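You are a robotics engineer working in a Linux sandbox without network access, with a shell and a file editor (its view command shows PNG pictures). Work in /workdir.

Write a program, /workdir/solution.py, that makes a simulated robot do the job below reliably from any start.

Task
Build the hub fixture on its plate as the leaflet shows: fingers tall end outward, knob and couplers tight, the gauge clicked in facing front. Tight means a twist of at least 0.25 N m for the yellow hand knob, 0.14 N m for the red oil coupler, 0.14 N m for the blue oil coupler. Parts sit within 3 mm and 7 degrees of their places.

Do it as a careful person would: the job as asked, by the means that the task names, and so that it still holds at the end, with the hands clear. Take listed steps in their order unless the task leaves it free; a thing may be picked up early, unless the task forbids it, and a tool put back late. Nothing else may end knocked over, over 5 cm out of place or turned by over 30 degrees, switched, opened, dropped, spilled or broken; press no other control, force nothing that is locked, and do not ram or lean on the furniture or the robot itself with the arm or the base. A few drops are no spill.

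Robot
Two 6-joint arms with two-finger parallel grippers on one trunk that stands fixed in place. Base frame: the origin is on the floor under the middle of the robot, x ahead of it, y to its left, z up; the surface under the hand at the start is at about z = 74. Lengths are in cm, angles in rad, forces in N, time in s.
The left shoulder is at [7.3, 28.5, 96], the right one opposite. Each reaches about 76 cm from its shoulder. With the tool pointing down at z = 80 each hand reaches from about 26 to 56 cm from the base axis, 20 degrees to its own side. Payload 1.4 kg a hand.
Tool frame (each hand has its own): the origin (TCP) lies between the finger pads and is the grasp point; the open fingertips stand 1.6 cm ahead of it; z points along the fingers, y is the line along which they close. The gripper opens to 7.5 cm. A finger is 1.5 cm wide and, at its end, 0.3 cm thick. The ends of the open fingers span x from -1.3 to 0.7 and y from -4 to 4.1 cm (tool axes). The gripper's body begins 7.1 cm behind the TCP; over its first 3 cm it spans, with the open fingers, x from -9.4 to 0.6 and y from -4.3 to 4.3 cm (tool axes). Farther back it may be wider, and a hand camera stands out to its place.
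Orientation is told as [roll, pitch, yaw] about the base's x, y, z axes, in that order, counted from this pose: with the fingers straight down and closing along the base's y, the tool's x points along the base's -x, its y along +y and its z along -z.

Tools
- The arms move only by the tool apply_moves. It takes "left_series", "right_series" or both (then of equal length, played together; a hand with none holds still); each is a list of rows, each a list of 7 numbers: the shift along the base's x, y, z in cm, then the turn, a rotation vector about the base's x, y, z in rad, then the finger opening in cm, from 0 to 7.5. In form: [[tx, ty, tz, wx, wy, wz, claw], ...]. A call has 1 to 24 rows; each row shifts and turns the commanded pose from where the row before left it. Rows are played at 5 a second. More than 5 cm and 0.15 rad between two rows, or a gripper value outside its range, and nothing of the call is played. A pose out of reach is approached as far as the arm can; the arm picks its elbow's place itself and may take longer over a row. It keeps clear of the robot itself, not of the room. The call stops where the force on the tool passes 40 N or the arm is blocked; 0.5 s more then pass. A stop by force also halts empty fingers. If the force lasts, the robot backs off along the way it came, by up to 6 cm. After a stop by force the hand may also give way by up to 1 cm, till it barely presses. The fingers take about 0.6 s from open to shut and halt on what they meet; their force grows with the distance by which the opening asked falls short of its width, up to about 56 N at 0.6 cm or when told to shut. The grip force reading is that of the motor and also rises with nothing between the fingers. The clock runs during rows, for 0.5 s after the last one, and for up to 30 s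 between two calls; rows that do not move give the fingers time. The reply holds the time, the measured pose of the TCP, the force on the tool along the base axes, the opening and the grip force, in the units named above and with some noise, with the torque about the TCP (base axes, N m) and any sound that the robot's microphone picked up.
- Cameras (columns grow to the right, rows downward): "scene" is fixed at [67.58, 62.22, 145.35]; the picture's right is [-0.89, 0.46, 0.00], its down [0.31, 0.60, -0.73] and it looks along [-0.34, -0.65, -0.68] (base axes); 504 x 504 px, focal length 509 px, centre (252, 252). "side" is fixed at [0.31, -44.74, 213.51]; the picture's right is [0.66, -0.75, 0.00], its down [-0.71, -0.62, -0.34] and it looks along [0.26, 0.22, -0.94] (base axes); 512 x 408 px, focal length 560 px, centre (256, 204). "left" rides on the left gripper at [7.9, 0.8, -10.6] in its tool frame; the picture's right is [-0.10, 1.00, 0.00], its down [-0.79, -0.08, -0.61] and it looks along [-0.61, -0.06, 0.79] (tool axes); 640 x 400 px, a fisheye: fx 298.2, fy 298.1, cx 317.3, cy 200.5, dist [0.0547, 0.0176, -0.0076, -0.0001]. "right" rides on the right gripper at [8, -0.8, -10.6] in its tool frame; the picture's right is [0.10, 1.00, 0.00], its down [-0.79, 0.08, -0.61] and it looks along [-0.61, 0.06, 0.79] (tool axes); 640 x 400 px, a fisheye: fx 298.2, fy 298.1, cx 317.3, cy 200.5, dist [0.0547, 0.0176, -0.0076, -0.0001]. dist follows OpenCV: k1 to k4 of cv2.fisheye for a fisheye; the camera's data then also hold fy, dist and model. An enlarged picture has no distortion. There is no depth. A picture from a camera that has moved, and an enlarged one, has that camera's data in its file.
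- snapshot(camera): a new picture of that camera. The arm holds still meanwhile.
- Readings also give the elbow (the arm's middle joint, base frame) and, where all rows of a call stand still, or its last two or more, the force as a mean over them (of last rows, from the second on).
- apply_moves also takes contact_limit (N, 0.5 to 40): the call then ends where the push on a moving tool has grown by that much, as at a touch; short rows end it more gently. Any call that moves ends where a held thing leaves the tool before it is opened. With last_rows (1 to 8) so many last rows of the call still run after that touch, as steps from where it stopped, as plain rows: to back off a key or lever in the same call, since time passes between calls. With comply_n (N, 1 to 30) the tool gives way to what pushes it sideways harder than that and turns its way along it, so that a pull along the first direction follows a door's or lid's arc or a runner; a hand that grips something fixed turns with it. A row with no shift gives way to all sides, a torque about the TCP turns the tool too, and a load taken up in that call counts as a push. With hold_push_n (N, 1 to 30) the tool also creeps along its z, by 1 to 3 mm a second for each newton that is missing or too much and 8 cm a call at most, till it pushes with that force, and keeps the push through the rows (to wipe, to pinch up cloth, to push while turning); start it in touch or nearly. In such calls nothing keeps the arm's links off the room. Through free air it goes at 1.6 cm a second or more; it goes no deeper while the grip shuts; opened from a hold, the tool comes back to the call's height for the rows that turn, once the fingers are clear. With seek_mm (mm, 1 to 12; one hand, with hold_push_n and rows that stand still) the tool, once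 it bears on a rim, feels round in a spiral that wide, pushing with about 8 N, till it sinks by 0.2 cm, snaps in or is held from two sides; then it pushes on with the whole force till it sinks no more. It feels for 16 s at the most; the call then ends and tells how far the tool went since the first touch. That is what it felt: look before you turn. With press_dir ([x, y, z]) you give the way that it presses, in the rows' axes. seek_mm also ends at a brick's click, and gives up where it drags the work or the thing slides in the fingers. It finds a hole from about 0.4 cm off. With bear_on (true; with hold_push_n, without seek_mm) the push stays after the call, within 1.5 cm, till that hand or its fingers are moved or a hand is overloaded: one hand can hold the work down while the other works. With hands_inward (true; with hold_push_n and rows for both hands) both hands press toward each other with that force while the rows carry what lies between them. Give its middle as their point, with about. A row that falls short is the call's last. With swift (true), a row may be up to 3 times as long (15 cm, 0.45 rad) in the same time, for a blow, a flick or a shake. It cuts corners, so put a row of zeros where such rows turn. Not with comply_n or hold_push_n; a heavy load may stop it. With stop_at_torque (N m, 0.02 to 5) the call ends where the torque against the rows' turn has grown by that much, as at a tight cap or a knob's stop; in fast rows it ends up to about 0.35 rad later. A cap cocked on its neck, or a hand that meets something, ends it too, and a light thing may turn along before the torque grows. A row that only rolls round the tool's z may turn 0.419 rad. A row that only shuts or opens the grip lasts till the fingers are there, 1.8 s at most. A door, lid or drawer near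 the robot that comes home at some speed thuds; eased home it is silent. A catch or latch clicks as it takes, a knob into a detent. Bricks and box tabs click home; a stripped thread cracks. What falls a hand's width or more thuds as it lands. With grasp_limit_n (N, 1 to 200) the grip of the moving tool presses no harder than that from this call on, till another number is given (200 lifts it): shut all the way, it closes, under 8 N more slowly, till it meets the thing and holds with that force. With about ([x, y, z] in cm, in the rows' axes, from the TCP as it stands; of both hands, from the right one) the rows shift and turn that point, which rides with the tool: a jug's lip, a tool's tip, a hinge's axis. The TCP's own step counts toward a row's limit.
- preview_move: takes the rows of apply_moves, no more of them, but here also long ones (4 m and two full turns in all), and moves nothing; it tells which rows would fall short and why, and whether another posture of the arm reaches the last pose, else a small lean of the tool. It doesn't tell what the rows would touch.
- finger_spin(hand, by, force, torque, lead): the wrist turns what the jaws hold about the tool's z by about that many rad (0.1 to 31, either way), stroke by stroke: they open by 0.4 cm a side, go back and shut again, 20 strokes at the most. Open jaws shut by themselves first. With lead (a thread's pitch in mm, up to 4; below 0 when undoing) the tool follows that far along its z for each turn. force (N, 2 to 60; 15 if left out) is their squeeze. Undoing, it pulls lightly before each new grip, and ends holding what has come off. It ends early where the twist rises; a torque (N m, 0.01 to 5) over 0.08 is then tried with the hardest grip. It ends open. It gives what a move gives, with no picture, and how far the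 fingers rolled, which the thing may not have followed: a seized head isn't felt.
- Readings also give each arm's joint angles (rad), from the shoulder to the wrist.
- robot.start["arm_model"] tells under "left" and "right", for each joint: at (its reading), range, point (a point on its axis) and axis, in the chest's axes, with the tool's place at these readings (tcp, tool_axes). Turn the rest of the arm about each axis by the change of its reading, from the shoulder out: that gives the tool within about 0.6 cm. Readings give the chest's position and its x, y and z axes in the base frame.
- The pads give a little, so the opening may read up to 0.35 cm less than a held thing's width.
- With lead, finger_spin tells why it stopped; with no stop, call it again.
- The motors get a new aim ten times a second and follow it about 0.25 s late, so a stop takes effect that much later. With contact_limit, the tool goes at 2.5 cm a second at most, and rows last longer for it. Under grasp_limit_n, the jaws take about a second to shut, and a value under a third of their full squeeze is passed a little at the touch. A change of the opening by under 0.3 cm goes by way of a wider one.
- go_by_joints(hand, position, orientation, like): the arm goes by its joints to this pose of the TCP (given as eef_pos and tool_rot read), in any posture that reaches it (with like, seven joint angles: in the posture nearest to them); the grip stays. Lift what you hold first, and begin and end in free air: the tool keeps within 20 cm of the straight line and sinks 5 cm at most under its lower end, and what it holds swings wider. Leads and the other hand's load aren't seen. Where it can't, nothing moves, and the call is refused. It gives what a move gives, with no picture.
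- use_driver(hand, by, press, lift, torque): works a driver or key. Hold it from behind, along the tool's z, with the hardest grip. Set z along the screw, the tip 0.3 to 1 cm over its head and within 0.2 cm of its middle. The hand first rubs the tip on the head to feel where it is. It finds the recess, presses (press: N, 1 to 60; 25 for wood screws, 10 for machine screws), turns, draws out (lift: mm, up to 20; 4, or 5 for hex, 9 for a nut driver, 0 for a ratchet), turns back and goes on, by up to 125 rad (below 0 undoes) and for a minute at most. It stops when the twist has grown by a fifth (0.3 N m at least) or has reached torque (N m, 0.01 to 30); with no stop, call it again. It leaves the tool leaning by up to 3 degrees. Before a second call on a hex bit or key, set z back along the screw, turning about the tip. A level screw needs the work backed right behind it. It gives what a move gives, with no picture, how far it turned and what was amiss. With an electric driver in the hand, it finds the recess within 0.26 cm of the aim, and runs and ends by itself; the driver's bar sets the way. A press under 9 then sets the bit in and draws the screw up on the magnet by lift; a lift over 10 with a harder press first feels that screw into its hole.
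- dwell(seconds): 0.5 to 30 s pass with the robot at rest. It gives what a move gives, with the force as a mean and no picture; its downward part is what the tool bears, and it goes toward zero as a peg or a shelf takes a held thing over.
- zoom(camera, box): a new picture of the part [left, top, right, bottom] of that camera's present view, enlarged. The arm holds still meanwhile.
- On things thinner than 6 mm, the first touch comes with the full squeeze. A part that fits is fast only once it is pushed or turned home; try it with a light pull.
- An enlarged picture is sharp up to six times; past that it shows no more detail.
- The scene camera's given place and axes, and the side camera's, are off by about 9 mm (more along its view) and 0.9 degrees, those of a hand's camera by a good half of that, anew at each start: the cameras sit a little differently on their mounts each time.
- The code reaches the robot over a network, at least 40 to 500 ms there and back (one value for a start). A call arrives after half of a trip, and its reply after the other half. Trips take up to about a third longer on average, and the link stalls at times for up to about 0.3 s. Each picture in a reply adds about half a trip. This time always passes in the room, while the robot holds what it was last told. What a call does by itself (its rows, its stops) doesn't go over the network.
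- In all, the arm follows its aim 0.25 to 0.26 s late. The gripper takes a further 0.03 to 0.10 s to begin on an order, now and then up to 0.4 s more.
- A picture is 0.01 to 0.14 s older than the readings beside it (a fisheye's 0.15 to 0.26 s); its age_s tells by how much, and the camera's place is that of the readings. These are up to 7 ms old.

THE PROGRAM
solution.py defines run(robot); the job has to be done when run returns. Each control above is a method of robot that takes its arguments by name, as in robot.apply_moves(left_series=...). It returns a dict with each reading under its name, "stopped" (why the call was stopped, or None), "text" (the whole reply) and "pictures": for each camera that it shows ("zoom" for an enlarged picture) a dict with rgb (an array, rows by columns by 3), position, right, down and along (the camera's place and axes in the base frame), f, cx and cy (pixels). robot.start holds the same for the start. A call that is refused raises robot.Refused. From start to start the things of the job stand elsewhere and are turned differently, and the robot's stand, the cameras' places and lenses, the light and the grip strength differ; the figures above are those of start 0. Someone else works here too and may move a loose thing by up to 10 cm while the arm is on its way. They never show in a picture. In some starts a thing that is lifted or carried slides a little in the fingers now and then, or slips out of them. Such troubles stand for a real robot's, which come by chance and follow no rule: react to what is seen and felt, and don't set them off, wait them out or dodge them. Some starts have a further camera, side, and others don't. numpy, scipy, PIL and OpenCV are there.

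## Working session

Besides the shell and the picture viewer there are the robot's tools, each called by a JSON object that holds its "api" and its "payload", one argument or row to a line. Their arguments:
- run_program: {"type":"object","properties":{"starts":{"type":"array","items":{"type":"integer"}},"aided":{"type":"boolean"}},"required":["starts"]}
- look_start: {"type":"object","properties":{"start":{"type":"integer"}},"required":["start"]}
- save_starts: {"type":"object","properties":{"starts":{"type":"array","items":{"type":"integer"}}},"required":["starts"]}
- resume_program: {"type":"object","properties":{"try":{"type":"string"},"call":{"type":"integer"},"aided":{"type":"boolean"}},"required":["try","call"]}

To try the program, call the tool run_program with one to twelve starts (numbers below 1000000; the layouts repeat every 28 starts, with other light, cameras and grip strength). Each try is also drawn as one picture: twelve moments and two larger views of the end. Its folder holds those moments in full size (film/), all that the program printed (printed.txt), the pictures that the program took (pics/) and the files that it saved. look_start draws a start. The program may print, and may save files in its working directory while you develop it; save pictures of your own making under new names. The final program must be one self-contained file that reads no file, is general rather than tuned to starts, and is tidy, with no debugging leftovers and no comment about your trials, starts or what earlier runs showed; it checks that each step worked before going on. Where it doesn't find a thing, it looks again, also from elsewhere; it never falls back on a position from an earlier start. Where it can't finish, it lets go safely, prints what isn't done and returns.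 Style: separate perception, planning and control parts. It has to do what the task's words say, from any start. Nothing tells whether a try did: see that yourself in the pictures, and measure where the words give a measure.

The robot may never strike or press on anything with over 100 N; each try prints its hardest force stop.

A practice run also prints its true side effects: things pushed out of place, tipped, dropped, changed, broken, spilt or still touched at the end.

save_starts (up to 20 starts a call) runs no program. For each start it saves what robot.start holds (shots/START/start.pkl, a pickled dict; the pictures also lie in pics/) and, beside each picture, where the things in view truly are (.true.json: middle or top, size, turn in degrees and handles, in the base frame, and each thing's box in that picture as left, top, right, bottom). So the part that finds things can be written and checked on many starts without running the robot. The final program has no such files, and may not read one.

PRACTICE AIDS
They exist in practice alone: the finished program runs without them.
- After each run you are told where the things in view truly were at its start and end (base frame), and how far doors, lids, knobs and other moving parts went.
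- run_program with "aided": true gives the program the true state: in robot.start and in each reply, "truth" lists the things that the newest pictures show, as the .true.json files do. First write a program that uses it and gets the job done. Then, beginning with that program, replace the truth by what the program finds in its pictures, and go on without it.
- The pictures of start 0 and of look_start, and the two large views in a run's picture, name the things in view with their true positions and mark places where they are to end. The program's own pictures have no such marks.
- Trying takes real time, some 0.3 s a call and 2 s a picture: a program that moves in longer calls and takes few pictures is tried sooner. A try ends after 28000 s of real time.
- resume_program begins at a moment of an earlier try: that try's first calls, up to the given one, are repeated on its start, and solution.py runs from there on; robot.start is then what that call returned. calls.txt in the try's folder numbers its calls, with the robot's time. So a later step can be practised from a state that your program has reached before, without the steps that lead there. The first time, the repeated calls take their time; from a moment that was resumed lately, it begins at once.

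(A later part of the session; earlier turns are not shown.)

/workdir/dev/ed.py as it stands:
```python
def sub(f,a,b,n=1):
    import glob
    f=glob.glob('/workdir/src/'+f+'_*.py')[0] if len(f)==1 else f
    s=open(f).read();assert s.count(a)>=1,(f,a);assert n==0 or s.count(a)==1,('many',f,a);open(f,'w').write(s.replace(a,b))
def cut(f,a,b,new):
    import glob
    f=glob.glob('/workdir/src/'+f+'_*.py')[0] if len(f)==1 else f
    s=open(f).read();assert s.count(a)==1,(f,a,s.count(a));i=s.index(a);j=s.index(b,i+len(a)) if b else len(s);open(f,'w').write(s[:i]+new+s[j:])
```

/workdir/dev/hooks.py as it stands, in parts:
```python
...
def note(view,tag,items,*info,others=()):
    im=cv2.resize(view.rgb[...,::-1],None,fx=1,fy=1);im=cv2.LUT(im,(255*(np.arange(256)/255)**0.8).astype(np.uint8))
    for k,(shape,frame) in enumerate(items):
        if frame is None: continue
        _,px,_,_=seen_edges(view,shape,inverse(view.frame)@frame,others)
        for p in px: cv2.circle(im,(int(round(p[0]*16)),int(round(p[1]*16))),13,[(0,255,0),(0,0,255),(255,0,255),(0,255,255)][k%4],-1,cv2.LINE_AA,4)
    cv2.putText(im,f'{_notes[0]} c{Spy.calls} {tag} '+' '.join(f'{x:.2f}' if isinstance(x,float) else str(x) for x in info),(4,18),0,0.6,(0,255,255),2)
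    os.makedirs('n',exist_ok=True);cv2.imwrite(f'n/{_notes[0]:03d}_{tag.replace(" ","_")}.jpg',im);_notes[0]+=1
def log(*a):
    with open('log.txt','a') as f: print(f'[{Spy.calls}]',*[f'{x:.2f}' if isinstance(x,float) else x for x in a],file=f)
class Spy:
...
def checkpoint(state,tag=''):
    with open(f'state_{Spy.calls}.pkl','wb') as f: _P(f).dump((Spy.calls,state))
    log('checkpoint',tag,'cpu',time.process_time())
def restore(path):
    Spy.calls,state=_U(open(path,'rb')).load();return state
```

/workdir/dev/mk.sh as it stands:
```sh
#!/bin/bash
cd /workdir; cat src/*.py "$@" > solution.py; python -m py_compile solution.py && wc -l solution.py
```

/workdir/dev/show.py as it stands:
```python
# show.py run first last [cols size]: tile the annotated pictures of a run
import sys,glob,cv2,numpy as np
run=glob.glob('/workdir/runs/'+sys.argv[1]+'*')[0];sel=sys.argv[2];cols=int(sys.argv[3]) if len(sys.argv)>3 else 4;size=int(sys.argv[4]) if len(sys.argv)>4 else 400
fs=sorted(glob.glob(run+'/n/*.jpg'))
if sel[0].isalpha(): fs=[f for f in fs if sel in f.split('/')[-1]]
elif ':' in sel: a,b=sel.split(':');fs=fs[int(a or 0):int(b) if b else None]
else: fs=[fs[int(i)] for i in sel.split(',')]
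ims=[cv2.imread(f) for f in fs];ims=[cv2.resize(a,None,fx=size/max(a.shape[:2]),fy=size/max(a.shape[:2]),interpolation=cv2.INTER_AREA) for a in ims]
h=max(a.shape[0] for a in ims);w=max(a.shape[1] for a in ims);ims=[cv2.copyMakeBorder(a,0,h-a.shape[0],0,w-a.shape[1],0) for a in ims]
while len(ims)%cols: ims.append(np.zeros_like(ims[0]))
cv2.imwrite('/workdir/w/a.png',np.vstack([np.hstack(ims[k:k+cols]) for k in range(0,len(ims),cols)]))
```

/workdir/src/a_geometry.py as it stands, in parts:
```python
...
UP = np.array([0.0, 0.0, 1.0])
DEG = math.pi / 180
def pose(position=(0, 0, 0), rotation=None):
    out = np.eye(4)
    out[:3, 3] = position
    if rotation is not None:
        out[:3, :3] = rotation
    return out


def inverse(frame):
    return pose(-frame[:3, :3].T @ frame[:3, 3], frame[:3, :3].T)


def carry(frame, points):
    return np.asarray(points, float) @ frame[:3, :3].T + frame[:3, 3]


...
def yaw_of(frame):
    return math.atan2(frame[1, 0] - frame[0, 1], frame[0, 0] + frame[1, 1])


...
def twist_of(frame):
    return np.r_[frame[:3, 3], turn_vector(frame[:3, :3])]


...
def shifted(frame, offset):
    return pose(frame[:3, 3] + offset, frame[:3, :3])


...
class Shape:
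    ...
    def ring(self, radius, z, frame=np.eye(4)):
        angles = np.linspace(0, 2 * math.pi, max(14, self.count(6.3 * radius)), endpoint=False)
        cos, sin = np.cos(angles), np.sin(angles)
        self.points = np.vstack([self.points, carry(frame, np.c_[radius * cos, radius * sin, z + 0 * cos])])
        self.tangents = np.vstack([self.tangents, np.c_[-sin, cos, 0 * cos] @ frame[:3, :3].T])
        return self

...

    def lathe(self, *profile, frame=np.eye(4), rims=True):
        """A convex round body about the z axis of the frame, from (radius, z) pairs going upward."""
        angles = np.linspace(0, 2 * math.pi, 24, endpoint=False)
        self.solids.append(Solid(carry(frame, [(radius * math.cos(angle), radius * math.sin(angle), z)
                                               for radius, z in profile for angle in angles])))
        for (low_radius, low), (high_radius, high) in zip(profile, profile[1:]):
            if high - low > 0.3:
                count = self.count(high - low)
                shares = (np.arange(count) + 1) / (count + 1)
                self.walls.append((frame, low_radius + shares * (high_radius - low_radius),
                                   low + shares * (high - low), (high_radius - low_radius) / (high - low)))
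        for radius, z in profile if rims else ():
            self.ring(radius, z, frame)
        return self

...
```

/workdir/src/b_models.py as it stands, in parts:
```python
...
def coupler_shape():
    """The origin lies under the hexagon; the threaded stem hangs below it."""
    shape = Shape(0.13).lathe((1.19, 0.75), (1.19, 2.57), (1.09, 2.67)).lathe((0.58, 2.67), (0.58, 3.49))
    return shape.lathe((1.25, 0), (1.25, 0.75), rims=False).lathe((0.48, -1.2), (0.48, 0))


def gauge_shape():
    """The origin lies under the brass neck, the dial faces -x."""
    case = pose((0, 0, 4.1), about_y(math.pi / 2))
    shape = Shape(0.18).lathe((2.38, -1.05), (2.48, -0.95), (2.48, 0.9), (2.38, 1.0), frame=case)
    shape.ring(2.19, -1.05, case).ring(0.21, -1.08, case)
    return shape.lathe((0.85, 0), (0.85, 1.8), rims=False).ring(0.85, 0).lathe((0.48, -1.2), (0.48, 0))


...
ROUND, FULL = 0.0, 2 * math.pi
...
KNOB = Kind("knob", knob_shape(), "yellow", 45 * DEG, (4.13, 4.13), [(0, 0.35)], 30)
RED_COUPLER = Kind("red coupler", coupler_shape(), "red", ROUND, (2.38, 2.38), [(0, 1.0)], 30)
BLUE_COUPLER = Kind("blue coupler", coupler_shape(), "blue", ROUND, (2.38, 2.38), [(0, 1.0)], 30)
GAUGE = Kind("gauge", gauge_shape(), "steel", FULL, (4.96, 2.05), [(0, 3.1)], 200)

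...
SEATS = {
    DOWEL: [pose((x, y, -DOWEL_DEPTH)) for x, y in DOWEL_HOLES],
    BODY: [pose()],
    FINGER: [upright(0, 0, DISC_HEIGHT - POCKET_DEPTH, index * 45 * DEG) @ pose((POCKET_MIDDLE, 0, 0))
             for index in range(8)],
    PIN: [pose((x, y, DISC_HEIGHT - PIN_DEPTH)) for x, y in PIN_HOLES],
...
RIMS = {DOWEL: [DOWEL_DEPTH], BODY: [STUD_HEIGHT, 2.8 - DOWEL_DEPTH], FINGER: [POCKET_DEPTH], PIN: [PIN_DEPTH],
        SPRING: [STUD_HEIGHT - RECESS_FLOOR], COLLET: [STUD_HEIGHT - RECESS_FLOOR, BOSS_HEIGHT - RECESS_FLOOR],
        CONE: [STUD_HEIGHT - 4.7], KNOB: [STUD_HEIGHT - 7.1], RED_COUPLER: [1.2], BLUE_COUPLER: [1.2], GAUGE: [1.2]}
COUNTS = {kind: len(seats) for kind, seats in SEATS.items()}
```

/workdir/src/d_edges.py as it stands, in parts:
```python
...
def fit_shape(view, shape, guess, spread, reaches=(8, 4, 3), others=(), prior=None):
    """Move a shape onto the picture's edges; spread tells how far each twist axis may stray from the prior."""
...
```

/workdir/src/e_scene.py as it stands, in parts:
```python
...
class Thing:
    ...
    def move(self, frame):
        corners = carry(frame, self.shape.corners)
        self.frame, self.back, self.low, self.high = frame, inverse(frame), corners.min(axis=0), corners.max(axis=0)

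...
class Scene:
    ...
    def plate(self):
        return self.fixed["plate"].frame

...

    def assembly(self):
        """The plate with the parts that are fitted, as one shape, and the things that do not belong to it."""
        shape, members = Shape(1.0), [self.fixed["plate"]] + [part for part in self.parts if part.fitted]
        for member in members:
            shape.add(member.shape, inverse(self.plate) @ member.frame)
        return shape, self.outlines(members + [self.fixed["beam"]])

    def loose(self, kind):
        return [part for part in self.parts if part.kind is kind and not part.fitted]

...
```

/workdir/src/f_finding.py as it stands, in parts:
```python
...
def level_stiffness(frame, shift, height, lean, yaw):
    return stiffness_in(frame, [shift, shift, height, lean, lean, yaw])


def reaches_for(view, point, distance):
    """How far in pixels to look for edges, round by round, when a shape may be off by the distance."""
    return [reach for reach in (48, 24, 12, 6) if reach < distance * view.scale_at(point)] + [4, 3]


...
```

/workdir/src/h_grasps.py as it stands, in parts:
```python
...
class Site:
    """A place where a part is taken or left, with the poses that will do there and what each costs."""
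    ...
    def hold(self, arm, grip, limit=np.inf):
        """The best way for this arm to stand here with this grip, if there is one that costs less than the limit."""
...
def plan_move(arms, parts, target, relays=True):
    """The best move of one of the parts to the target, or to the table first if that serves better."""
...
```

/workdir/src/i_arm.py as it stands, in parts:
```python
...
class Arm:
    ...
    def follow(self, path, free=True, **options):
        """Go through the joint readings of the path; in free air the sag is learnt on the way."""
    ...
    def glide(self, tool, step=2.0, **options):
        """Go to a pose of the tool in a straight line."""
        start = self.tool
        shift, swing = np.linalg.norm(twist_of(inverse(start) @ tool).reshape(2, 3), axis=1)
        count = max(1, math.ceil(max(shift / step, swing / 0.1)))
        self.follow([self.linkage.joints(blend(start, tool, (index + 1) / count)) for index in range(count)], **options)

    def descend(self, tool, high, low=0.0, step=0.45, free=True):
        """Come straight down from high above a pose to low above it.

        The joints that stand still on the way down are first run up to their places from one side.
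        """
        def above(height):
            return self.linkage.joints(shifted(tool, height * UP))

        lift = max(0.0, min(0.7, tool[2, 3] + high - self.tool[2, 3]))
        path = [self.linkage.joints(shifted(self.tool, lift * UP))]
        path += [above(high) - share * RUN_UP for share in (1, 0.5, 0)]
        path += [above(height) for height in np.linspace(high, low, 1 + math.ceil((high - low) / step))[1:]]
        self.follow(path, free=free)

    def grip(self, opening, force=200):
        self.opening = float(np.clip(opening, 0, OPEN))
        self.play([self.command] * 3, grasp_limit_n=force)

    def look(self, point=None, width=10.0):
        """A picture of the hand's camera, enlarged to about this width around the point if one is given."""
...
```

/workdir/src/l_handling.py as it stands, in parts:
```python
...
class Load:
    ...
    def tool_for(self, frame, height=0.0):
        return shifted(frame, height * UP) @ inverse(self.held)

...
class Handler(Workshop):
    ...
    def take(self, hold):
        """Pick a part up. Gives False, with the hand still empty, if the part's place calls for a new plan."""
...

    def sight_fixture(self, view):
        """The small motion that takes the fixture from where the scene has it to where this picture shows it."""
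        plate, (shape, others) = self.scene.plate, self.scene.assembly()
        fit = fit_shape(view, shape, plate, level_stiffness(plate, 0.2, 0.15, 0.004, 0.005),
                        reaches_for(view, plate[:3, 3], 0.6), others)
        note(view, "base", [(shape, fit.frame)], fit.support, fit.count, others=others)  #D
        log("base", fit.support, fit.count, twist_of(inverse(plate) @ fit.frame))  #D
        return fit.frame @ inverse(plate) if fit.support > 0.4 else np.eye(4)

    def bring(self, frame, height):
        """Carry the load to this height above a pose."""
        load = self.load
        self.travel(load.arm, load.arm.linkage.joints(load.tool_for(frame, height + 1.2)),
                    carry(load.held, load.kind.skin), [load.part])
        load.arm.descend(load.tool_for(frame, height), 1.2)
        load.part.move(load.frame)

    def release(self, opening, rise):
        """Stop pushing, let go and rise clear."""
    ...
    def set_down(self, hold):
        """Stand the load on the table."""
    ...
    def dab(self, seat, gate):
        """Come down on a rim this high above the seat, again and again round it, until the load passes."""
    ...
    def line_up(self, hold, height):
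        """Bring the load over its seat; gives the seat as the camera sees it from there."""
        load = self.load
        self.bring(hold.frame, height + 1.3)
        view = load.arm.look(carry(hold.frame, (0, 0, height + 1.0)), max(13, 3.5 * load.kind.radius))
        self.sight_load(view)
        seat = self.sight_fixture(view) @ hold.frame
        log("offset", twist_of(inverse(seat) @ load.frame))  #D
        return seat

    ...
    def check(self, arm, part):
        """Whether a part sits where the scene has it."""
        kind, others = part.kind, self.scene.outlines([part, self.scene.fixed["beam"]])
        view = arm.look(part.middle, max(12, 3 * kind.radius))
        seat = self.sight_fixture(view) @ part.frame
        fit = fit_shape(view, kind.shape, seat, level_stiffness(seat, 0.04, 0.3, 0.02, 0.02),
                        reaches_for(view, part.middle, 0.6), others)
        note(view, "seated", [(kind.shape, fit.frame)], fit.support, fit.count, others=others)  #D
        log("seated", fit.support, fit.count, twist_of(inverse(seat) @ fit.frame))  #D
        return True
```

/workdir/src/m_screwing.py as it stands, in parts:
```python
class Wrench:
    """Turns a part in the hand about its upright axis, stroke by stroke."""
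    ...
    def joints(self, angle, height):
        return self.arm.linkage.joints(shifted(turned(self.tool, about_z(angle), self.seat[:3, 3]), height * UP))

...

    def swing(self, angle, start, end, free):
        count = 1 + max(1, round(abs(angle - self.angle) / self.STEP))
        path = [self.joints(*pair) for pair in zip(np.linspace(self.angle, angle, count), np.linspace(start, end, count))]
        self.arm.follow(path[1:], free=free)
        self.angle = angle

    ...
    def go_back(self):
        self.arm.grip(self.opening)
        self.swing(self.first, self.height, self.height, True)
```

{"api": "resume_program", "payload": {
  "try": "031_start0",
  "call": 457
}}

```text
start 0: the program ran to its end; ended at 922 s after 13 calls; force stops 0; side effects: fix red is still touched; picture: runs/032_start0/film.png
truly, at the start (base frame, cm): steel dowel middle [28.8, 6.6, 75.4], turned -17.0 degrees; brass stop pin middle [45.6, -33.4, 75.8], turned -6.0 degrees; steel dowel middle [22.0, -18.0, 75.4], turned -93.0 degrees; brass stop pin middle [30.8, -23.5, 75.8], turned 180.0 degrees; grey fixture body middle [48.6, 5.1, 75.6], turned -166.0 degrees; rest finger middle [34.0, -31.8, 75.7], turned 1.0 degrees; rest finger middle [33.2, -36.9, 75.7], turned -18.0 degrees; rest finger middle [39.8, -36.3, 75.7], turned 3.0 degrees; rest finger middle [40.5, -43.6, 75.7], turned -32.0 degrees; rest finger middle [55.4, -23.9, 75.7], turned -10.0 degrees; rest finger middle [50.1, -37.9, 75.7], turned -26.0 degrees; rest finger middle [58.2, -37.8, 75.7], turned 16.0 degrees; rest finger middle [49.3, -47.5, 75.7], turned -27.0 degrees; red spring middle [33.0, 10.3, 75.1], turned 8.0 degrees; slotted collet middle [50.1, 30.3, 75.7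], turned 132.0 degrees; black spreader cone middle [23.1, -9.5, 75.2], turned -97.0 degrees
truly, at the end (base frame, cm): steel dowel middle [44.6, -16.1, 76.0], turned -62.0 degrees; brass stop pin middle [32.6, -15.3, 74.7], turned 180.0 degrees; steel dowel middle [40.4, -5.9, 76.0], turned -96.0 degrees; brass stop pin middle [47.6, -8.9, 78.5], turned 177.0 degrees; grey fixture body middle [42.5, -11.0, 77.6], turned -90.0 degrees; rest finger middle [34.0, -31.8, 75.7], turned 1.0 degrees; rest finger middle [47.0, -11.0, 78.3], turned 1.0 degrees; rest finger middle [39.8, -36.3, 75.7], turned 3.0 degrees; rest finger middle [45.7, -7.8, 78.3], turned 45.0 degrees; rest finger middle [55.4, -23.9, 75.7], turned -10.0 degrees; rest finger middle [50.1, -37.9, 75.7], turned -26.0 degrees; rest finger middle [58.2, -37.8, 75.7], turned 16.0 degrees; rest finger middle [49.3, -47.5, 75.7], turned -27.0 degrees; slotted collet middle [42.5, -11.0, 80.1], turned 83.0 degrees; black spreader cone middle [42.5, -11.0, 81.9], turned 7.0 degrees; yellow hand knob middle [42.5, -11.0, 84.0], turned -139.0 degrees
```

```bash
cd /workdir && r=$(ls runs | tail -1); echo $r; cut -c1-200 runs/$r/log.txt; python dev/show.py $r : 3 500
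```

```text
032_start0
[457] == plan red coupler 0.05 right 4.18 tilt 0.00 0.00 direct
[459] refind red coupler 0.67043436 [-0.171  0.053  0.014  0.001  0.001 -0.   ]
[461]   at grasp [-0.066  0.005 -0.024] [-0.314  0.074  0.094]
[462] gripped red coupler 2.43 26.00
[463] lifted [ 0.158  0.064 -0.099] [1.0, -0.1, -2.6]
[464] held 0.61 150 [0.006 0.003 0.042] [0.153 0.793 0.   ] 2.43
[467] held 0.64 152 [ 0.015 -0.002  0.126] [ 0.001 -1.259  0.001] 2.43
[467] base 0.79 470 [-0.105  0.047 -0.299 -0.007  0.006  0.008]
[467] offset [-0.068  0.138  2.826  0.012 -0.042 -0.012]
[467] checkpoint  cpu 4.90
[468] down 0.40 [-0.048  0.027  0.748  0.    -0.002 -0.004] [ 0.2 -1.4  5.2] [ 0.09 -0.02  0.  ]
[469] down -0.40 [-0.05   0.025  0.682 -0.001  0.002 -0.002] [-0.4 -0.5  8.5] [ 0.06 -0.03  0.04]
```

View /workdir/w/a.png

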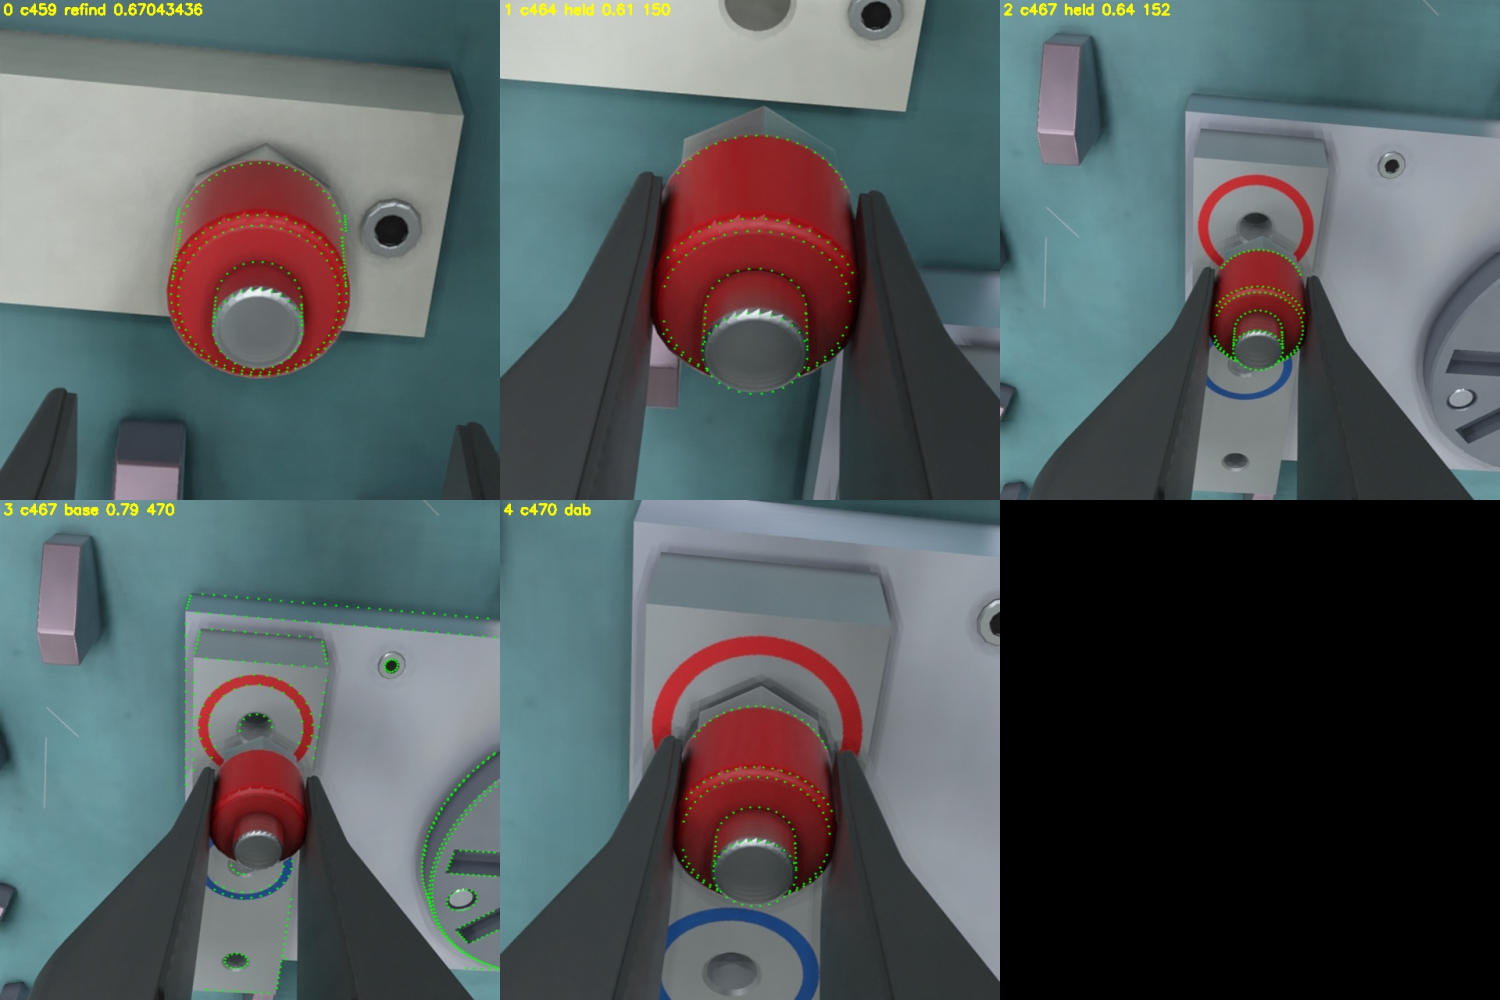

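```bash
cd /workdir && python - <<'E'
exec(open('dev/ed.py').read())
sub('e','''    def assembly(self):
        """The plate with the parts that are fitted, as one shape, and the things that do not belong to it."""''','''    def assembly(self, frame):
        """The plate and the fitted parts as one shape in this frame, and the things that do not belong to it."""''')
sub('e','inverse(self.plate) @ member.frame','inverse(frame) @ member.frame')
cut('l','    def sight_fixture(self','    def bring(','''    def sight_fixture(self, view, point):
        """The small motion that takes the fixture, near a point, to where this picture shows it."""
        frame = pose(point)
        shape, others = self.scene.assembly(frame)
        fit = fit_shape(view, shape, frame, [0.2, 0.2, 0.15, 0.004, 0.004, 0.005], reaches_for(view, point, 0.6), others)
        note(view, "base", [(shape, fit.frame)], fit.support, fit.count, others=others)  #D
        log("base", fit.support, fit.count, twist_of(inverse(frame) @ fit.frame))  #D
        return fit.frame @ inverse(frame) if fit.support > 0.4 else np.eye(4)

''')
sub('l','self.sight_fixture(view) @ hold.frame','self.sight_fixture(view, carry(hold.frame, (0, 0, height))) @ hold.frame')
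sub('l','self.sight_fixture(view) @ part.frame','self.sight_fixture(view, part.middle) @ part.frame')
sub('a','''    def lathe(self, *profile, frame=np.eye(4), rims=True):''','''    def lathe(self, *profile, frame=np.eye(4), rims=True, walls=True):''')
sub('a','if high - low > 0.3:','if walls and high - low > 0.3:')
sub('b','''shape.lathe((1.25, 0), (1.25, 0.75), rims=False).lathe((0.48, -1.2), (0.48, 0))''','''shape.lathe((1.25, 0), (1.25, 0.75), rims=False, walls=False).lathe((0.48, -0.9), (0.48, 0))''')
sub('b','(2.38, 2.38), [(0, 1.0)], 30)','(2.5, 2.5), [(0, 0.9)], 200, 0.7)',0)
sub('b','RED_COUPLER: [1.2], BLUE_COUPLER: [1.2]','RED_COUPLER: [0.9], BLUE_COUPLER: [0.9]')
sub('m','def swing(self, angle, start, end, free):','def swing(self, angle, start, end, free, **options):')
sub('m','free=free)','free=free, **options)')
E
cat > dev/e11.py <<'E'
def ft(arm): return np.array(arm.reply[arm.side+'_ft_force']),np.array(arm.reply[arm.side+'_wrist_torque'])
def do(w,kind,seat):
    sc=w.scene;gates=RIMS[kind]
    for attempt in range(5):
        target=Site(sc,kind,sc.plate@seat,max(4,gates[0]+2.5),care=1.0)
        m=plan_move(w.arms,sc.loose(kind),target);log('== plan',kind.name,m.cost,m.take.arm.side,m.take.opening,'tilt',math.acos(min(1,-(m.leave.frame@m.leave.grip.tool)[2,2]))/DEG,m.take.grip.cost,'direct' if m.leave.site is target else 'relay')
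        if not w.take(m.take): continue
        if m.leave.site is not target: w.set_down(m.leave);continue
        return m
def see(w,arm,kind,guess):
    sc=w.scene;v=arm.look(guess[:3,3]+UP,12);d=w.sight_fixture(v,guess[:3,3])
    f=fit_shape(v,kind.shape,d@guess,level_stiffness(guess,0.03,0.3,0.01,0.2),(24,12,6,4,3));note(v,'seen',[(kind.shape,f.frame)],f.support)
    q=inverse(d@sc.plate)@f.frame;log('   seen',f.support,q[:3,3],yaw_of(q)/DEG)
def run(robot):
    Spy.robot=robot;w,seat=restore('/workdir/runs/032_start0/state_467.pkl');sc=w.scene;load=w.load;arm=load.arm;load.width=2.5
    W=Wrench(sc,load,seat);log('span',W.first/DEG,W.last/DEG)
    def where(t): log(t,(load.frame-seat)[:3,3],*ft(arm))
    arm.descend(load.tool_for(seat),1.6,0.0,free=False);where('down')
    arm.glide(load.tool_for(seat,1.5),0.4,free=False);where('pull before turning')
    arm.descend(load.tool_for(seat),1.6,0.0,free=False);where('down')
    W.height=(load.frame-seat)[2,3];arm.grip(0,200)
    W.swing(-30*DEG,0,0,False);where('turned')
    arm.follow([W.joints(W.angle,h) for h in (0.6,1.0,1.5)],free=False);where('pull')
    arm.follow([W.joints(W.angle,W.height)],free=False);total=30*DEG
    for k in range(16):
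        arm.grip(0,200);a0=W.angle;h=W.height
        try: W.swing(W.last,h-0.3,h-0.35,False,stop_at_torque=0.2)
        except Trouble as e: W.angle=yaw_of(inverse(seat)@load.frame)
        total+=a0-W.angle;W.height=max(0,h-0.15*(a0-W.angle)/FULL);stopped=arm.reply['stopped']
        where(f'stroke {k} {total/DEG:.0f} {W.height:.2f} gap {arm.gap}')
        if stopped and W.angle-W.last>20*DEG:
            for d in (2,2,2,4,8): W.swing(W.angle-d*DEG,W.height,W.height,False);where('   more')
        W.go_back()
        if k%3==0 or stopped: see(w,arm,load.kind,shifted(seat,W.height*UP))
        if stopped and k>3: break
    checkpoint((w,W))
E
dev/mk.sh dev/hooks.py dev/e11.py
```

```text
1937 solution.py
```

{"api": "resume_program", "payload": {
  "try": "032_start0",
  "call": 467
}}

```text
start 0: the program ran to its end; ended at 1055 s after 54 calls; force stops 0; side effects: none; picture: runs/033_start0/film.png
truly, at the start (base frame, cm): steel dowel middle [28.8, 6.6, 75.4], turned -17.0 degrees; brass stop pin middle [45.6, -33.4, 75.8], turned -6.0 degrees; steel dowel middle [22.0, -18.0, 75.4], turned -93.0 degrees; brass stop pin middle [30.8, -23.5, 75.8], turned 180.0 degrees; grey fixture body middle [48.6, 5.1, 75.6], turned -166.0 degrees; rest finger middle [34.0, -31.8, 75.7], turned 1.0 degrees; rest finger middle [33.2, -36.9, 75.7], turned -18.0 degrees; rest finger middle [39.8, -36.3, 75.7], turned 3.0 degrees; rest finger middle [40.5, -43.6, 75.7], turned -32.0 degrees; rest finger middle [55.4, -23.9, 75.7], turned -10.0 degrees; rest finger middle [50.1, -37.9, 75.7], turned -26.0 degrees; rest finger middle [58.2, -37.8, 75.7], turned 16.0 degrees; rest finger middle [49.3, -47.5, 75.7], turned -27.0 degrees; red spring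 middle [33.0, 10.3, 75.1], turned 8.0 degrees; slotted collet middle [50.1, 30.3, 75.7], turned 132.0 degrees; black spreader cone middle [23.1, -9.5, 75.2], turned -97.0 degrees
truly, at the end (base frame, cm): steel dowel middle [44.6, -16.1, 76.0], turned -62.0 degrees; brass stop pin middle [32.6, -15.3, 74.7], turned 180.0 degrees; steel dowel middle [40.4, -5.9, 76.0], turned -96.0 degrees; brass stop pin middle [47.6, -8.9, 78.5], turned 177.0 degrees; grey fixture body middle [42.5, -11.0, 77.6], turned -90.0 degrees; rest finger middle [34.0, -31.8, 75.7], turned 1.0 degrees; rest finger middle [47.0, -11.0, 78.3], turned 1.0 degrees; rest finger middle [39.8, -36.3, 75.7], turned 3.0 degrees; rest finger middle [45.7, -7.8, 78.3], turned 45.0 degrees; rest finger middle [55.4, -23.9, 75.7], turned -10.0 degrees; rest finger middle [50.1, -37.9, 75.7], turned -26.0 degrees; rest finger middle [58.2, -37.8, 75.7], turned 16.0 degrees; rest finger middle [49.3, -47.5, 75.7], turned -27.0 degrees; slotted collet middle [42.5, -11.0, 80.1], turned 83.0 degrees; black spreader cone middle [42.5, -11.0, 81.9], turned 7.0 degrees; yellow hand knob middle [42.5, -11.0, 84.0], turned -139.0 degrees
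```

```bash
cd /workdir && r=$(ls runs | tail -1); echo $r; cut -c1-150 runs/$r/log.txt | grep -v "] base"
```

```text
033_start0
[467] span 97.50 -82.50
[468] down [-0.023  0.019  0.719] [-0.1 -0.7  7. ] [ 0.1  -0.01  0.02]
[469] pull before turning [-0.16   0.011  1.206] [-0.9 -1.2 -3.7] [ 0.03 -0.05  0.01]
[470] down [0.218 0.062 1.086] [-0.5 -1.4  9.2] [-0.02  0.    0.04]
[472] turned [0.301 0.13  1.165] [0.9 0.2 7.1] [-0.08 -0.01 -0.01]
[473] pull [-0.14   0.103  1.477] [-0.3 -0.4 -2. ] [0.07 0.   0.02]
[476] stroke 0 82 1.06 gap 2.38 [ 0.056 -0.056  0.802] [ 2.7  1.  -0.6] [-0.2   0.12  0.01]
[480]    seen 0.64 [ -5.801 -14.486   3.05 ] 0.14
[483] stroke 1 262 0.99 gap 2.36 [ 0.049 -0.118  1.051] [-1.6  1.   1.3] [-0.19 -0.35 -0.01]
[489] stroke 2 442 0.91 gap 2.33 [ 0.057 -0.077  0.974] [ 0.7 -0.6 -0.1] [-0.08 -0.29  0.03]
[495] stroke 3 622 0.84 gap 2.38 [ 0.037 -0.039  0.815] [ 0.7 -1.4  1.2] [ 0.03 -0.47  0.04]
[499]    seen 0.63 [ -5.804 -14.489   2.838] -2.70
[502] stroke 4 802 0.76 gap 2.37 [ 0.061 -0.047  0.745] [ 0.4 -1.1  0.5] [-0.04 -0.49  0.04]
[508] stroke 5 982 0.69 gap 2.34 [ 0.076 -0.13   0.657] [1.4 0.1 0.9] [ 0.03 -0.02  0.07]
[513]   stopped: apply_moves stopped in row 21 (right hand): the torque grew by the amount asked; the commanded pose is now the measured one
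[513] stroke 6 1126 0.63 gap 2.36 [-0.043 -0.04   0.548] [-1.3  1.   0.1] [-0.17  0.21 -0.2 ]
[514]    more [0.006 0.059 0.586] [ 3.3 -0.7  0.4] [0.   0.32 0.21]
[515]    more [ 0.024 -0.048  0.582] [ 2.5 -0.7  0.6] [0.13 0.13 0.28]
[516]    more [ 0.034 -0.125  0.573] [2.5 1.2 0.8] [0.   0.09 0.35]
[517]    more [ 0.047 -0.156  0.577] [ 2.9 -1.1  0.4] [0.07 0.11 0.52]
[518]    more [ 0.085 -0.181  0.577] [ 2.2 -0.1  0.6] [-0.03 -0.05  0.57]
[521]    seen 0.62 [ -5.804 -14.489   2.631] 2.23
[521] checkpoint  cpu 3.65
```

```bash
cd /workdir && python - <<'E'
exec(open('dev/ed.py').read())
sub('b','lathe((1.19, 0.75), (1.19, 2.57), (1.09, 2.67)).lathe((0.58, 2.67), (0.58, 3.49))','lathe((1.19, 0.85), (1.19, 2.68), (1.09, 2.78)).lathe((0.58, 2.78), (0.58, 3.6))')
sub('b','(1.25, 0.75)','(1.25, 0.85)')
s=open('dev/e11.py').read()
i=s.index("def run(")
open('dev/e11.py','w').write(s[:i]+'''def run(robot):
    Spy.robot=robot;w,W=restore('/workdir/runs/033_start0/state_521.pkl');sc=w.scene;load=w.load;arm=load.arm
    arm.lift=0;arm.glide(shifted(arm.tool,6*UP));w.load=None;load.part.move(sc.plate@SEATS[RED_COUPLER][0]);load.part.fitted=True;checkpoint(w)
    m=do(w,GAUGE,SEATS[GAUGE][0]);arm=m.take.arm;load=w.load
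    seat=w.line_up(m.leave,1.2);checkpoint((w,seat))
    def where(t): log(t,twist_of(inverse(seat)@load.frame),*ft(arm),{k:v for k,v in arm.reply.items() if 'sound' in k or 'hear' in k})
    arm.descend(load.tool_for(seat),1.9,0.2,free=False);where('down');log(arm.reply['text'])
    note(arm.look(seat[:3,3]+2*UP,10),'dab',[(load.kind.shape,load.frame)])
    for F in (5,10,15,20,25):
        arm.lift=-F;arm.glide(load.tool_for(seat,0.2),free=False);where(f'push {F}')
        if 'click' in arm.reply['text']: log(arm.reply['text']);break
    arm.lift=4;arm.glide(load.tool_for(seat,0.2),free=False);where('pull')
    w.release(m.leave.opening,5);see(w,arm,GAUGE,seat)
''')
E
dev/mk.sh dev/hooks.py dev/e11.py
```

```text
1927 solution.py
```

{"api": "resume_program", "payload": {
  "try": "033_start0",
  "call": 521
}}

```text
start 0: the program ran to its end; ended at 1091 s after 23 calls; force stops 0; side effects: none; picture: runs/034_start0/film.png
truly, at the start (base frame, cm): steel dowel middle [28.8, 6.6, 75.4], turned -17.0 degrees; brass stop pin middle [45.6, -33.4, 75.8], turned -6.0 degrees; steel dowel middle [22.0, -18.0, 75.4], turned -93.0 degrees; brass stop pin middle [30.8, -23.5, 75.8], turned 180.0 degrees; grey fixture body middle [48.6, 5.1, 75.6], turned -166.0 degrees; rest finger middle [34.0, -31.8, 75.7], turned 1.0 degrees; rest finger middle [33.2, -36.9, 75.7], turned -18.0 degrees; rest finger middle [39.8, -36.3, 75.7], turned 3.0 degrees; rest finger middle [40.5, -43.6, 75.7], turned -32.0 degrees; rest finger middle [55.4, -23.9, 75.7], turned -10.0 degrees; rest finger middle [50.1, -37.9, 75.7], turned -26.0 degrees; rest finger middle [58.2, -37.8, 75.7], turned 16.0 degrees; rest finger middle [49.3, -47.5, 75.7], turned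 -27.0 degrees; red spring middle [33.0, 10.3, 75.1], turned 8.0 degrees; slotted collet middle [50.1, 30.3, 75.7], turned 132.0 degrees; black spreader cone middle [23.1, -9.5, 75.2], turned -97.0 degrees
truly, at the end (base frame, cm): steel dowel middle [44.6, -16.1, 76.0], turned -62.0 degrees; brass stop pin middle [32.6, -15.3, 74.7], turned 180.0 degrees; steel dowel middle [40.4, -5.9, 76.0], turned -96.0 degrees; brass stop pin middle [47.6, -8.9, 78.5], turned 177.0 degrees; grey fixture body middle [42.5, -11.0, 77.6], turned -90.0 degrees; rest finger middle [34.0, -31.8, 75.7], turned 1.0 degrees; rest finger middle [47.0, -11.0, 78.3], turned 1.0 degrees; rest finger middle [39.8, -36.3, 75.7], turned 3.0 degrees; rest finger middle [45.7, -7.8, 78.3], turned 45.0 degrees; rest finger middle [55.4, -23.9, 75.7], turned -10.0 degrees; rest finger middle [50.1, -37.9, 75.7], turned -26.0 degrees; rest finger middle [58.2, -37.8, 75.7], turned 16.0 degrees; rest finger middle [49.3, -47.5, 75.7], turned -27.0 degrees; slotted collet middle [42.5, -11.0, 80.1], turned 83.0 degrees; black spreader cone middle [42.5, -11.0, 81.9], turned 7.0 degrees; yellow hand knob middle [42.5, -11.0, 84.0], turned -139.0 degrees
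```

```bash
cd /workdir && r=$(ls runs | tail -1); echo $r; cut -c1-220 runs/$r/log.txt; python dev/show.py $r : 4 420
```

```text
034_start0
[522] checkpoint  cpu 1.29
[522] == plan gauge 0.13 right 6.76 tilt 0.00 0.00 direct
[524] refind gauge 0.5821002 [ 0.015 -0.211  0.021  0.     0.004  0.013]
[526]   at grasp [-0.056  0.134 -0.058] [0.054 0.006 0.189]
[527] gripped gauge 4.86 55.70
[528] lifted [ 0.11   0.212 -0.16 ] [0.3, -0.8, -3.4]
[529] held 0.58 312 [-0.051 -0.03   0.174] [ 0.021 -0.607 -0.138] 4.86
[532] held 0.71 313 [-0.092  0.006  0.019] [ 0.027  0.668 -0.193] 4.86
[532] base 0.87 147 [-0.016  0.131 -0.028 -0.005  0.005  0.005]
[532] offset [ 0.017 -0.254  2.601  0.005  0.007 -0.002]
[532] checkpoint  cpu 4.48
[533] down [-0.131 -0.247  1.338  0.     0.006 -0.   ] [3.  0.  7.3] [-0.05  0.05  0.02] {}
[533] t: 1080.1
left_eef_pos: [25.15, 36.66, 108.15]
left_tool_rot: [-0.004, -0.293, 0.354]
left_ft_force: [0.6, -0.3, -0.4]
left_wrist_torque: [-0.04, 0.0, 0.05]
left_finger_gap: 5.85
left_finger_force: 0.0
left_joint angles: [-0.337, -0.274, 0.0, 1.634, 1.489, 1.573, 0.016]
left_elbow: [1.27, 28.26, 121.38]
right_eef_pos: [48.18, -25.58, 84.54]
right_tool_rot: [0.03, -0.04, 0.016]
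right_ft_force: [3.0, 0.0, 7.3]
right_wrist_torque: [-0.05, 0.05, 0.02]
right_finger_gap: 4.86
right_finger_force: 56.0
right_joint angles: [0.087, 0.812, 0.0, 1.218, 1.07, 1.543, 0.07]
right_elbow: [27.09, -28.17, 114.25]
right joints allow a turn about the tool's z of: [1.92, -2.094]
chest position: [-0.0, -0.0, 96.0]
chest axes: [[1.0, 0.0, 0.0001], [0.0, 1.0, 0.0], [-0.0001, 0.0, 1.0]]
[535] push 5 [-0.142 -0.278  1.196 -0.002  0.004  0.002] [ 3.  -0.8 10.2] [-0.02 -0.01  0.02] {}
[536] push 10 [-0.148 -0.229  1.11   0.    -0.     0.002] [ 3.6 -0.3 15.1] [-0.1   0.03  0.03] {}
[537] push 15 [-0.186 -0.27   0.974 -0.002  0.003  0.001] [-2.8 -0.3 18. ] [-0.08  0.04  0.03] {}
[538] push 20 [-0.195 -0.251  0.874 -0.002  0.003  0.001] [-0.7 -0.5 22.2] [-0.08  0.03  0.04] {}
[539] push 25 [-0.225 -0.316  0.617 -0.005  0.004  0.002] [ 0.3  0.3 27.4] [-0.09  0.03  0.05] {}
[540] pull [ 0.018 -0.255  1.381  0.003 -0.008 -0.   ] [ 0.9 -1.7  2.3] [-0.07  0.03  0.01] {}
[544] base 0.89 111 [ 0.1   -0.004  0.148 -0.003  0.003  0.002]
[544]    seen 0.14 [  5.774 -14.367   2.659] 2.91
```

View /workdir/w/a.png

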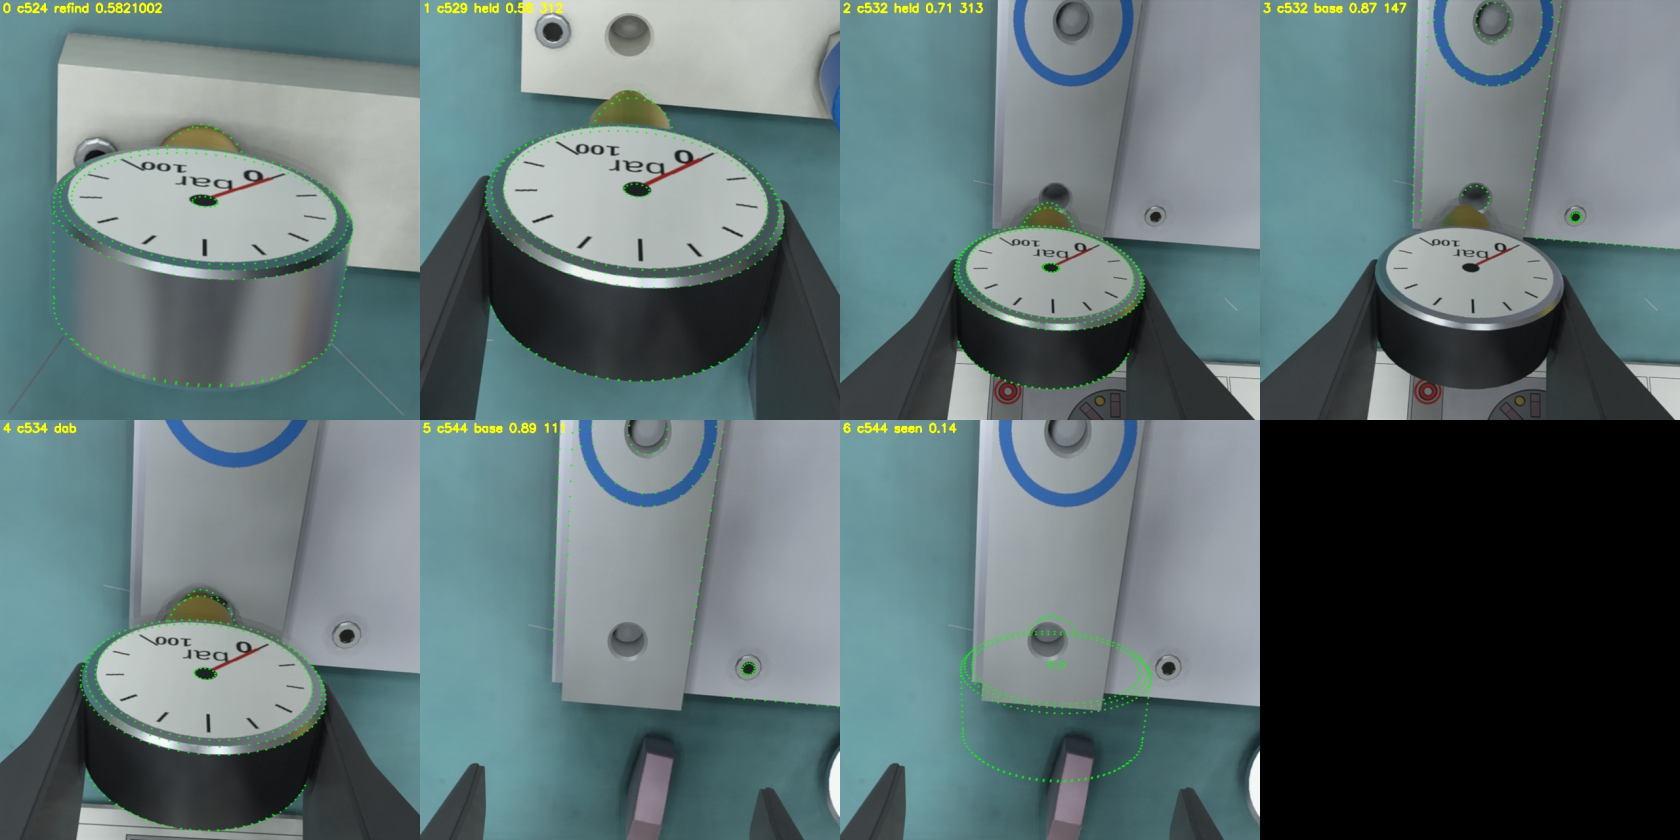

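```bash
cd /workdir && python - <<'E'
exec(open('dev/ed.py').read())
sub('b','.ring(0.85, 0).lathe((0.48, -1.2), (0.48, 0))','.ring(0.85, 0).lathe((0.48, -1.5), (0.48, 0))')
sub('b','GAUGE: [1.2]','GAUGE: [1.5]')
sub('b','[(0, 3.1)], 200)','[(0, 3.1)], 200, 1.5)')
s=open('dev/e11.py').read()
i=s.index("def run(")
open('dev/e11.py','w').write(s[:i]+'''def run(robot):
    Spy.robot=robot;w,seat=restore('/workdir/runs/034_start0/state_532.pkl');sc=w.scene;load=w.load;arm=load.arm
    def where(t): log(t,twist_of(inverse(seat)@load.frame),*ft(arm),[k for k in arm.reply if not k.startswith(('left','right','chest'))])
    w.dab(seat,1.5);arm.glide(load.tool_for(seat,0),0.4,free=False);where('down')
    for F in (5,10,15,20,25):
        arm.lift=-F;arm.glide(load.tool_for(seat,0.0),free=False);where(f'push {F}')
        if 'click' in arm.reply['text']: log([l for l in arm.reply['text'].split('\\n') if 'click' in l],{k:v for k,v in arm.reply.items() if 'click' in str(v) and k!='text'});break
    arm.lift=0;arm.glide(load.tool_for(seat,0.0),free=False);where('rest')
    arm.lift=7;arm.glide(load.tool_for(seat,0.0),free=False);where('pull')
    w.release(6.8,5);see(w,arm,GAUGE,seat)
''')
E
dev/mk.sh dev/hooks.py dev/e11.py
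```

```text
1924 solution.py
```

{"api": "resume_program", "payload": {
  "try": "034_start0",
  "call": 532
}}

```text
start 0: the program ran to its end; ended at 1096 s after 14 calls; force stops 0; side effects: none; picture: runs/035_start0/film.png
truly, at the start (base frame, cm): steel dowel middle [28.8, 6.6, 75.4], turned -17.0 degrees; brass stop pin middle [45.6, -33.4, 75.8], turned -6.0 degrees; steel dowel middle [22.0, -18.0, 75.4], turned -93.0 degrees; brass stop pin middle [30.8, -23.5, 75.8], turned 180.0 degrees; grey fixture body middle [48.6, 5.1, 75.6], turned -166.0 degrees; rest finger middle [34.0, -31.8, 75.7], turned 1.0 degrees; rest finger middle [33.2, -36.9, 75.7], turned -18.0 degrees; rest finger middle [39.8, -36.3, 75.7], turned 3.0 degrees; rest finger middle [40.5, -43.6, 75.7], turned -32.0 degrees; rest finger middle [55.4, -23.9, 75.7], turned -10.0 degrees; rest finger middle [50.1, -37.9, 75.7], turned -26.0 degrees; rest finger middle [58.2, -37.8, 75.7], turned 16.0 degrees; rest finger middle [49.3, -47.5, 75.7], turned -27.0 degrees; red spring middle [33.0, 10.3, 75.1], turned 8.0 degrees; slotted collet middle [50.1, 30.3, 75.7], turned 132.0 degrees; black spreader cone middle [23.1, -9.5, 75.2], turned -97.0 degrees
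truly, at the end (base frame, cm): steel dowel middle [44.6, -16.1, 76.0], turned -62.0 degrees; brass stop pin middle [32.6, -15.3, 74.7], turned 180.0 degrees; steel dowel middle [40.4, -5.9, 76.0], turned -96.0 degrees; brass stop pin middle [47.6, -8.9, 78.5], turned 177.0 degrees; grey fixture body middle [42.5, -11.0, 77.6], turned -90.0 degrees; rest finger middle [34.0, -31.8, 75.7], turned 1.0 degrees; rest finger middle [47.0, -11.0, 78.3], turned 1.0 degrees; rest finger middle [39.8, -36.3, 75.7], turned 3.0 degrees; rest finger middle [45.7, -7.8, 78.3], turned 45.0 degrees; rest finger middle [55.4, -23.9, 75.7], turned -10.0 degrees; rest finger middle [50.1, -37.9, 75.7], turned -26.0 degrees; rest finger middle [58.2, -37.8, 75.7], turned 16.0 degrees; rest finger middle [49.3, -47.5, 75.7], turned -27.0 degrees; slotted collet middle [42.5, -11.0, 80.1], turned 83.0 degrees; black spreader cone middle [42.5, -11.0, 81.9], turned 7.0 degrees; yellow hand knob middle [42.5, -11.0, 84.0], turned -139.0 degrees
```

```bash
cd /workdir && r=$(ls runs | tail -1); echo $r; cut -c1-220 runs/$r/log.txt; python dev/show.py $r : 4 420
```

```text
035_start0
[533]   dab 1.50 [0. 0.] [ 0.123 -0.129 -0.135] [ 0.195 -0.291 -0.123] [2.5, -0.2, 4.4]
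[534]   stir 1.50 [0. 0.] [-0.048  0.064 -0.714] [ 0.136 -0.173  0.275] [-0.2, -0.8, -2.2]
[535] down [ 0.047 -0.003  0.342  0.001 -0.007  0.003] [-0.9 -0.2 -0.1] [ 0.02  0.   -0.03] ['stopped', 'text', 't', 'pictures']
[536] push 5 [-0.012 -0.004  0.099  0.001 -0.001  0.003] [-4.5 -0.8  3.8] [ 0.23 -0.18 -0.04] ['stopped', 'text', 't', 'heard', 'pictures']
[537] push 10 [-0.022 -0.013  0.013  0.001  0.002  0.003] [-4.8 -0.8  9.1] [ 0.24 -0.22 -0.06] ['stopped', 'text', 't', 'pictures']
[538] push 15 [ 0.009  0.019 -0.01   0.    -0.001  0.005] [ 3.4 -0.1 13.4] [ 0.15  0.05 -0.02] ['stopped', 'text', 't', 'pictures']
[539] push 20 [-0.017 -0.048 -0.118  0.     0.001  0.003] [-0.5  0.7 15.1] [ 0.09 -0.06  0.  ] ['stopped', 'text', 't', 'pictures']
[540] push 25 [ 0.021 -0.086 -0.22   0.    -0.001  0.002] [ 3.1  0.2 20.2] [0.27 0.   0.04] ['stopped', 'text', 't', 'pictures']
[541] rest [-0.069  0.02   0.326  0.013 -0.001  0.003] [-3.  -1.4 -4. ] [ 0.31 -0.02  0.02] ['stopped', 'text', 't', 'pictures']
[542] pull [-0.089  0.067  0.355  0.013 -0.001  0.003] [-3.7 -1.7 -5.9] [ 0.26 -0.02  0.05] ['stopped', 'text', 't', 'pictures']
[546] base 0.90 108 [ 0.107  0.046  0.121 -0.004  0.004  0.003]
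[546]    seen 0.63 [  5.732 -14.425   2.633] 0.42
```

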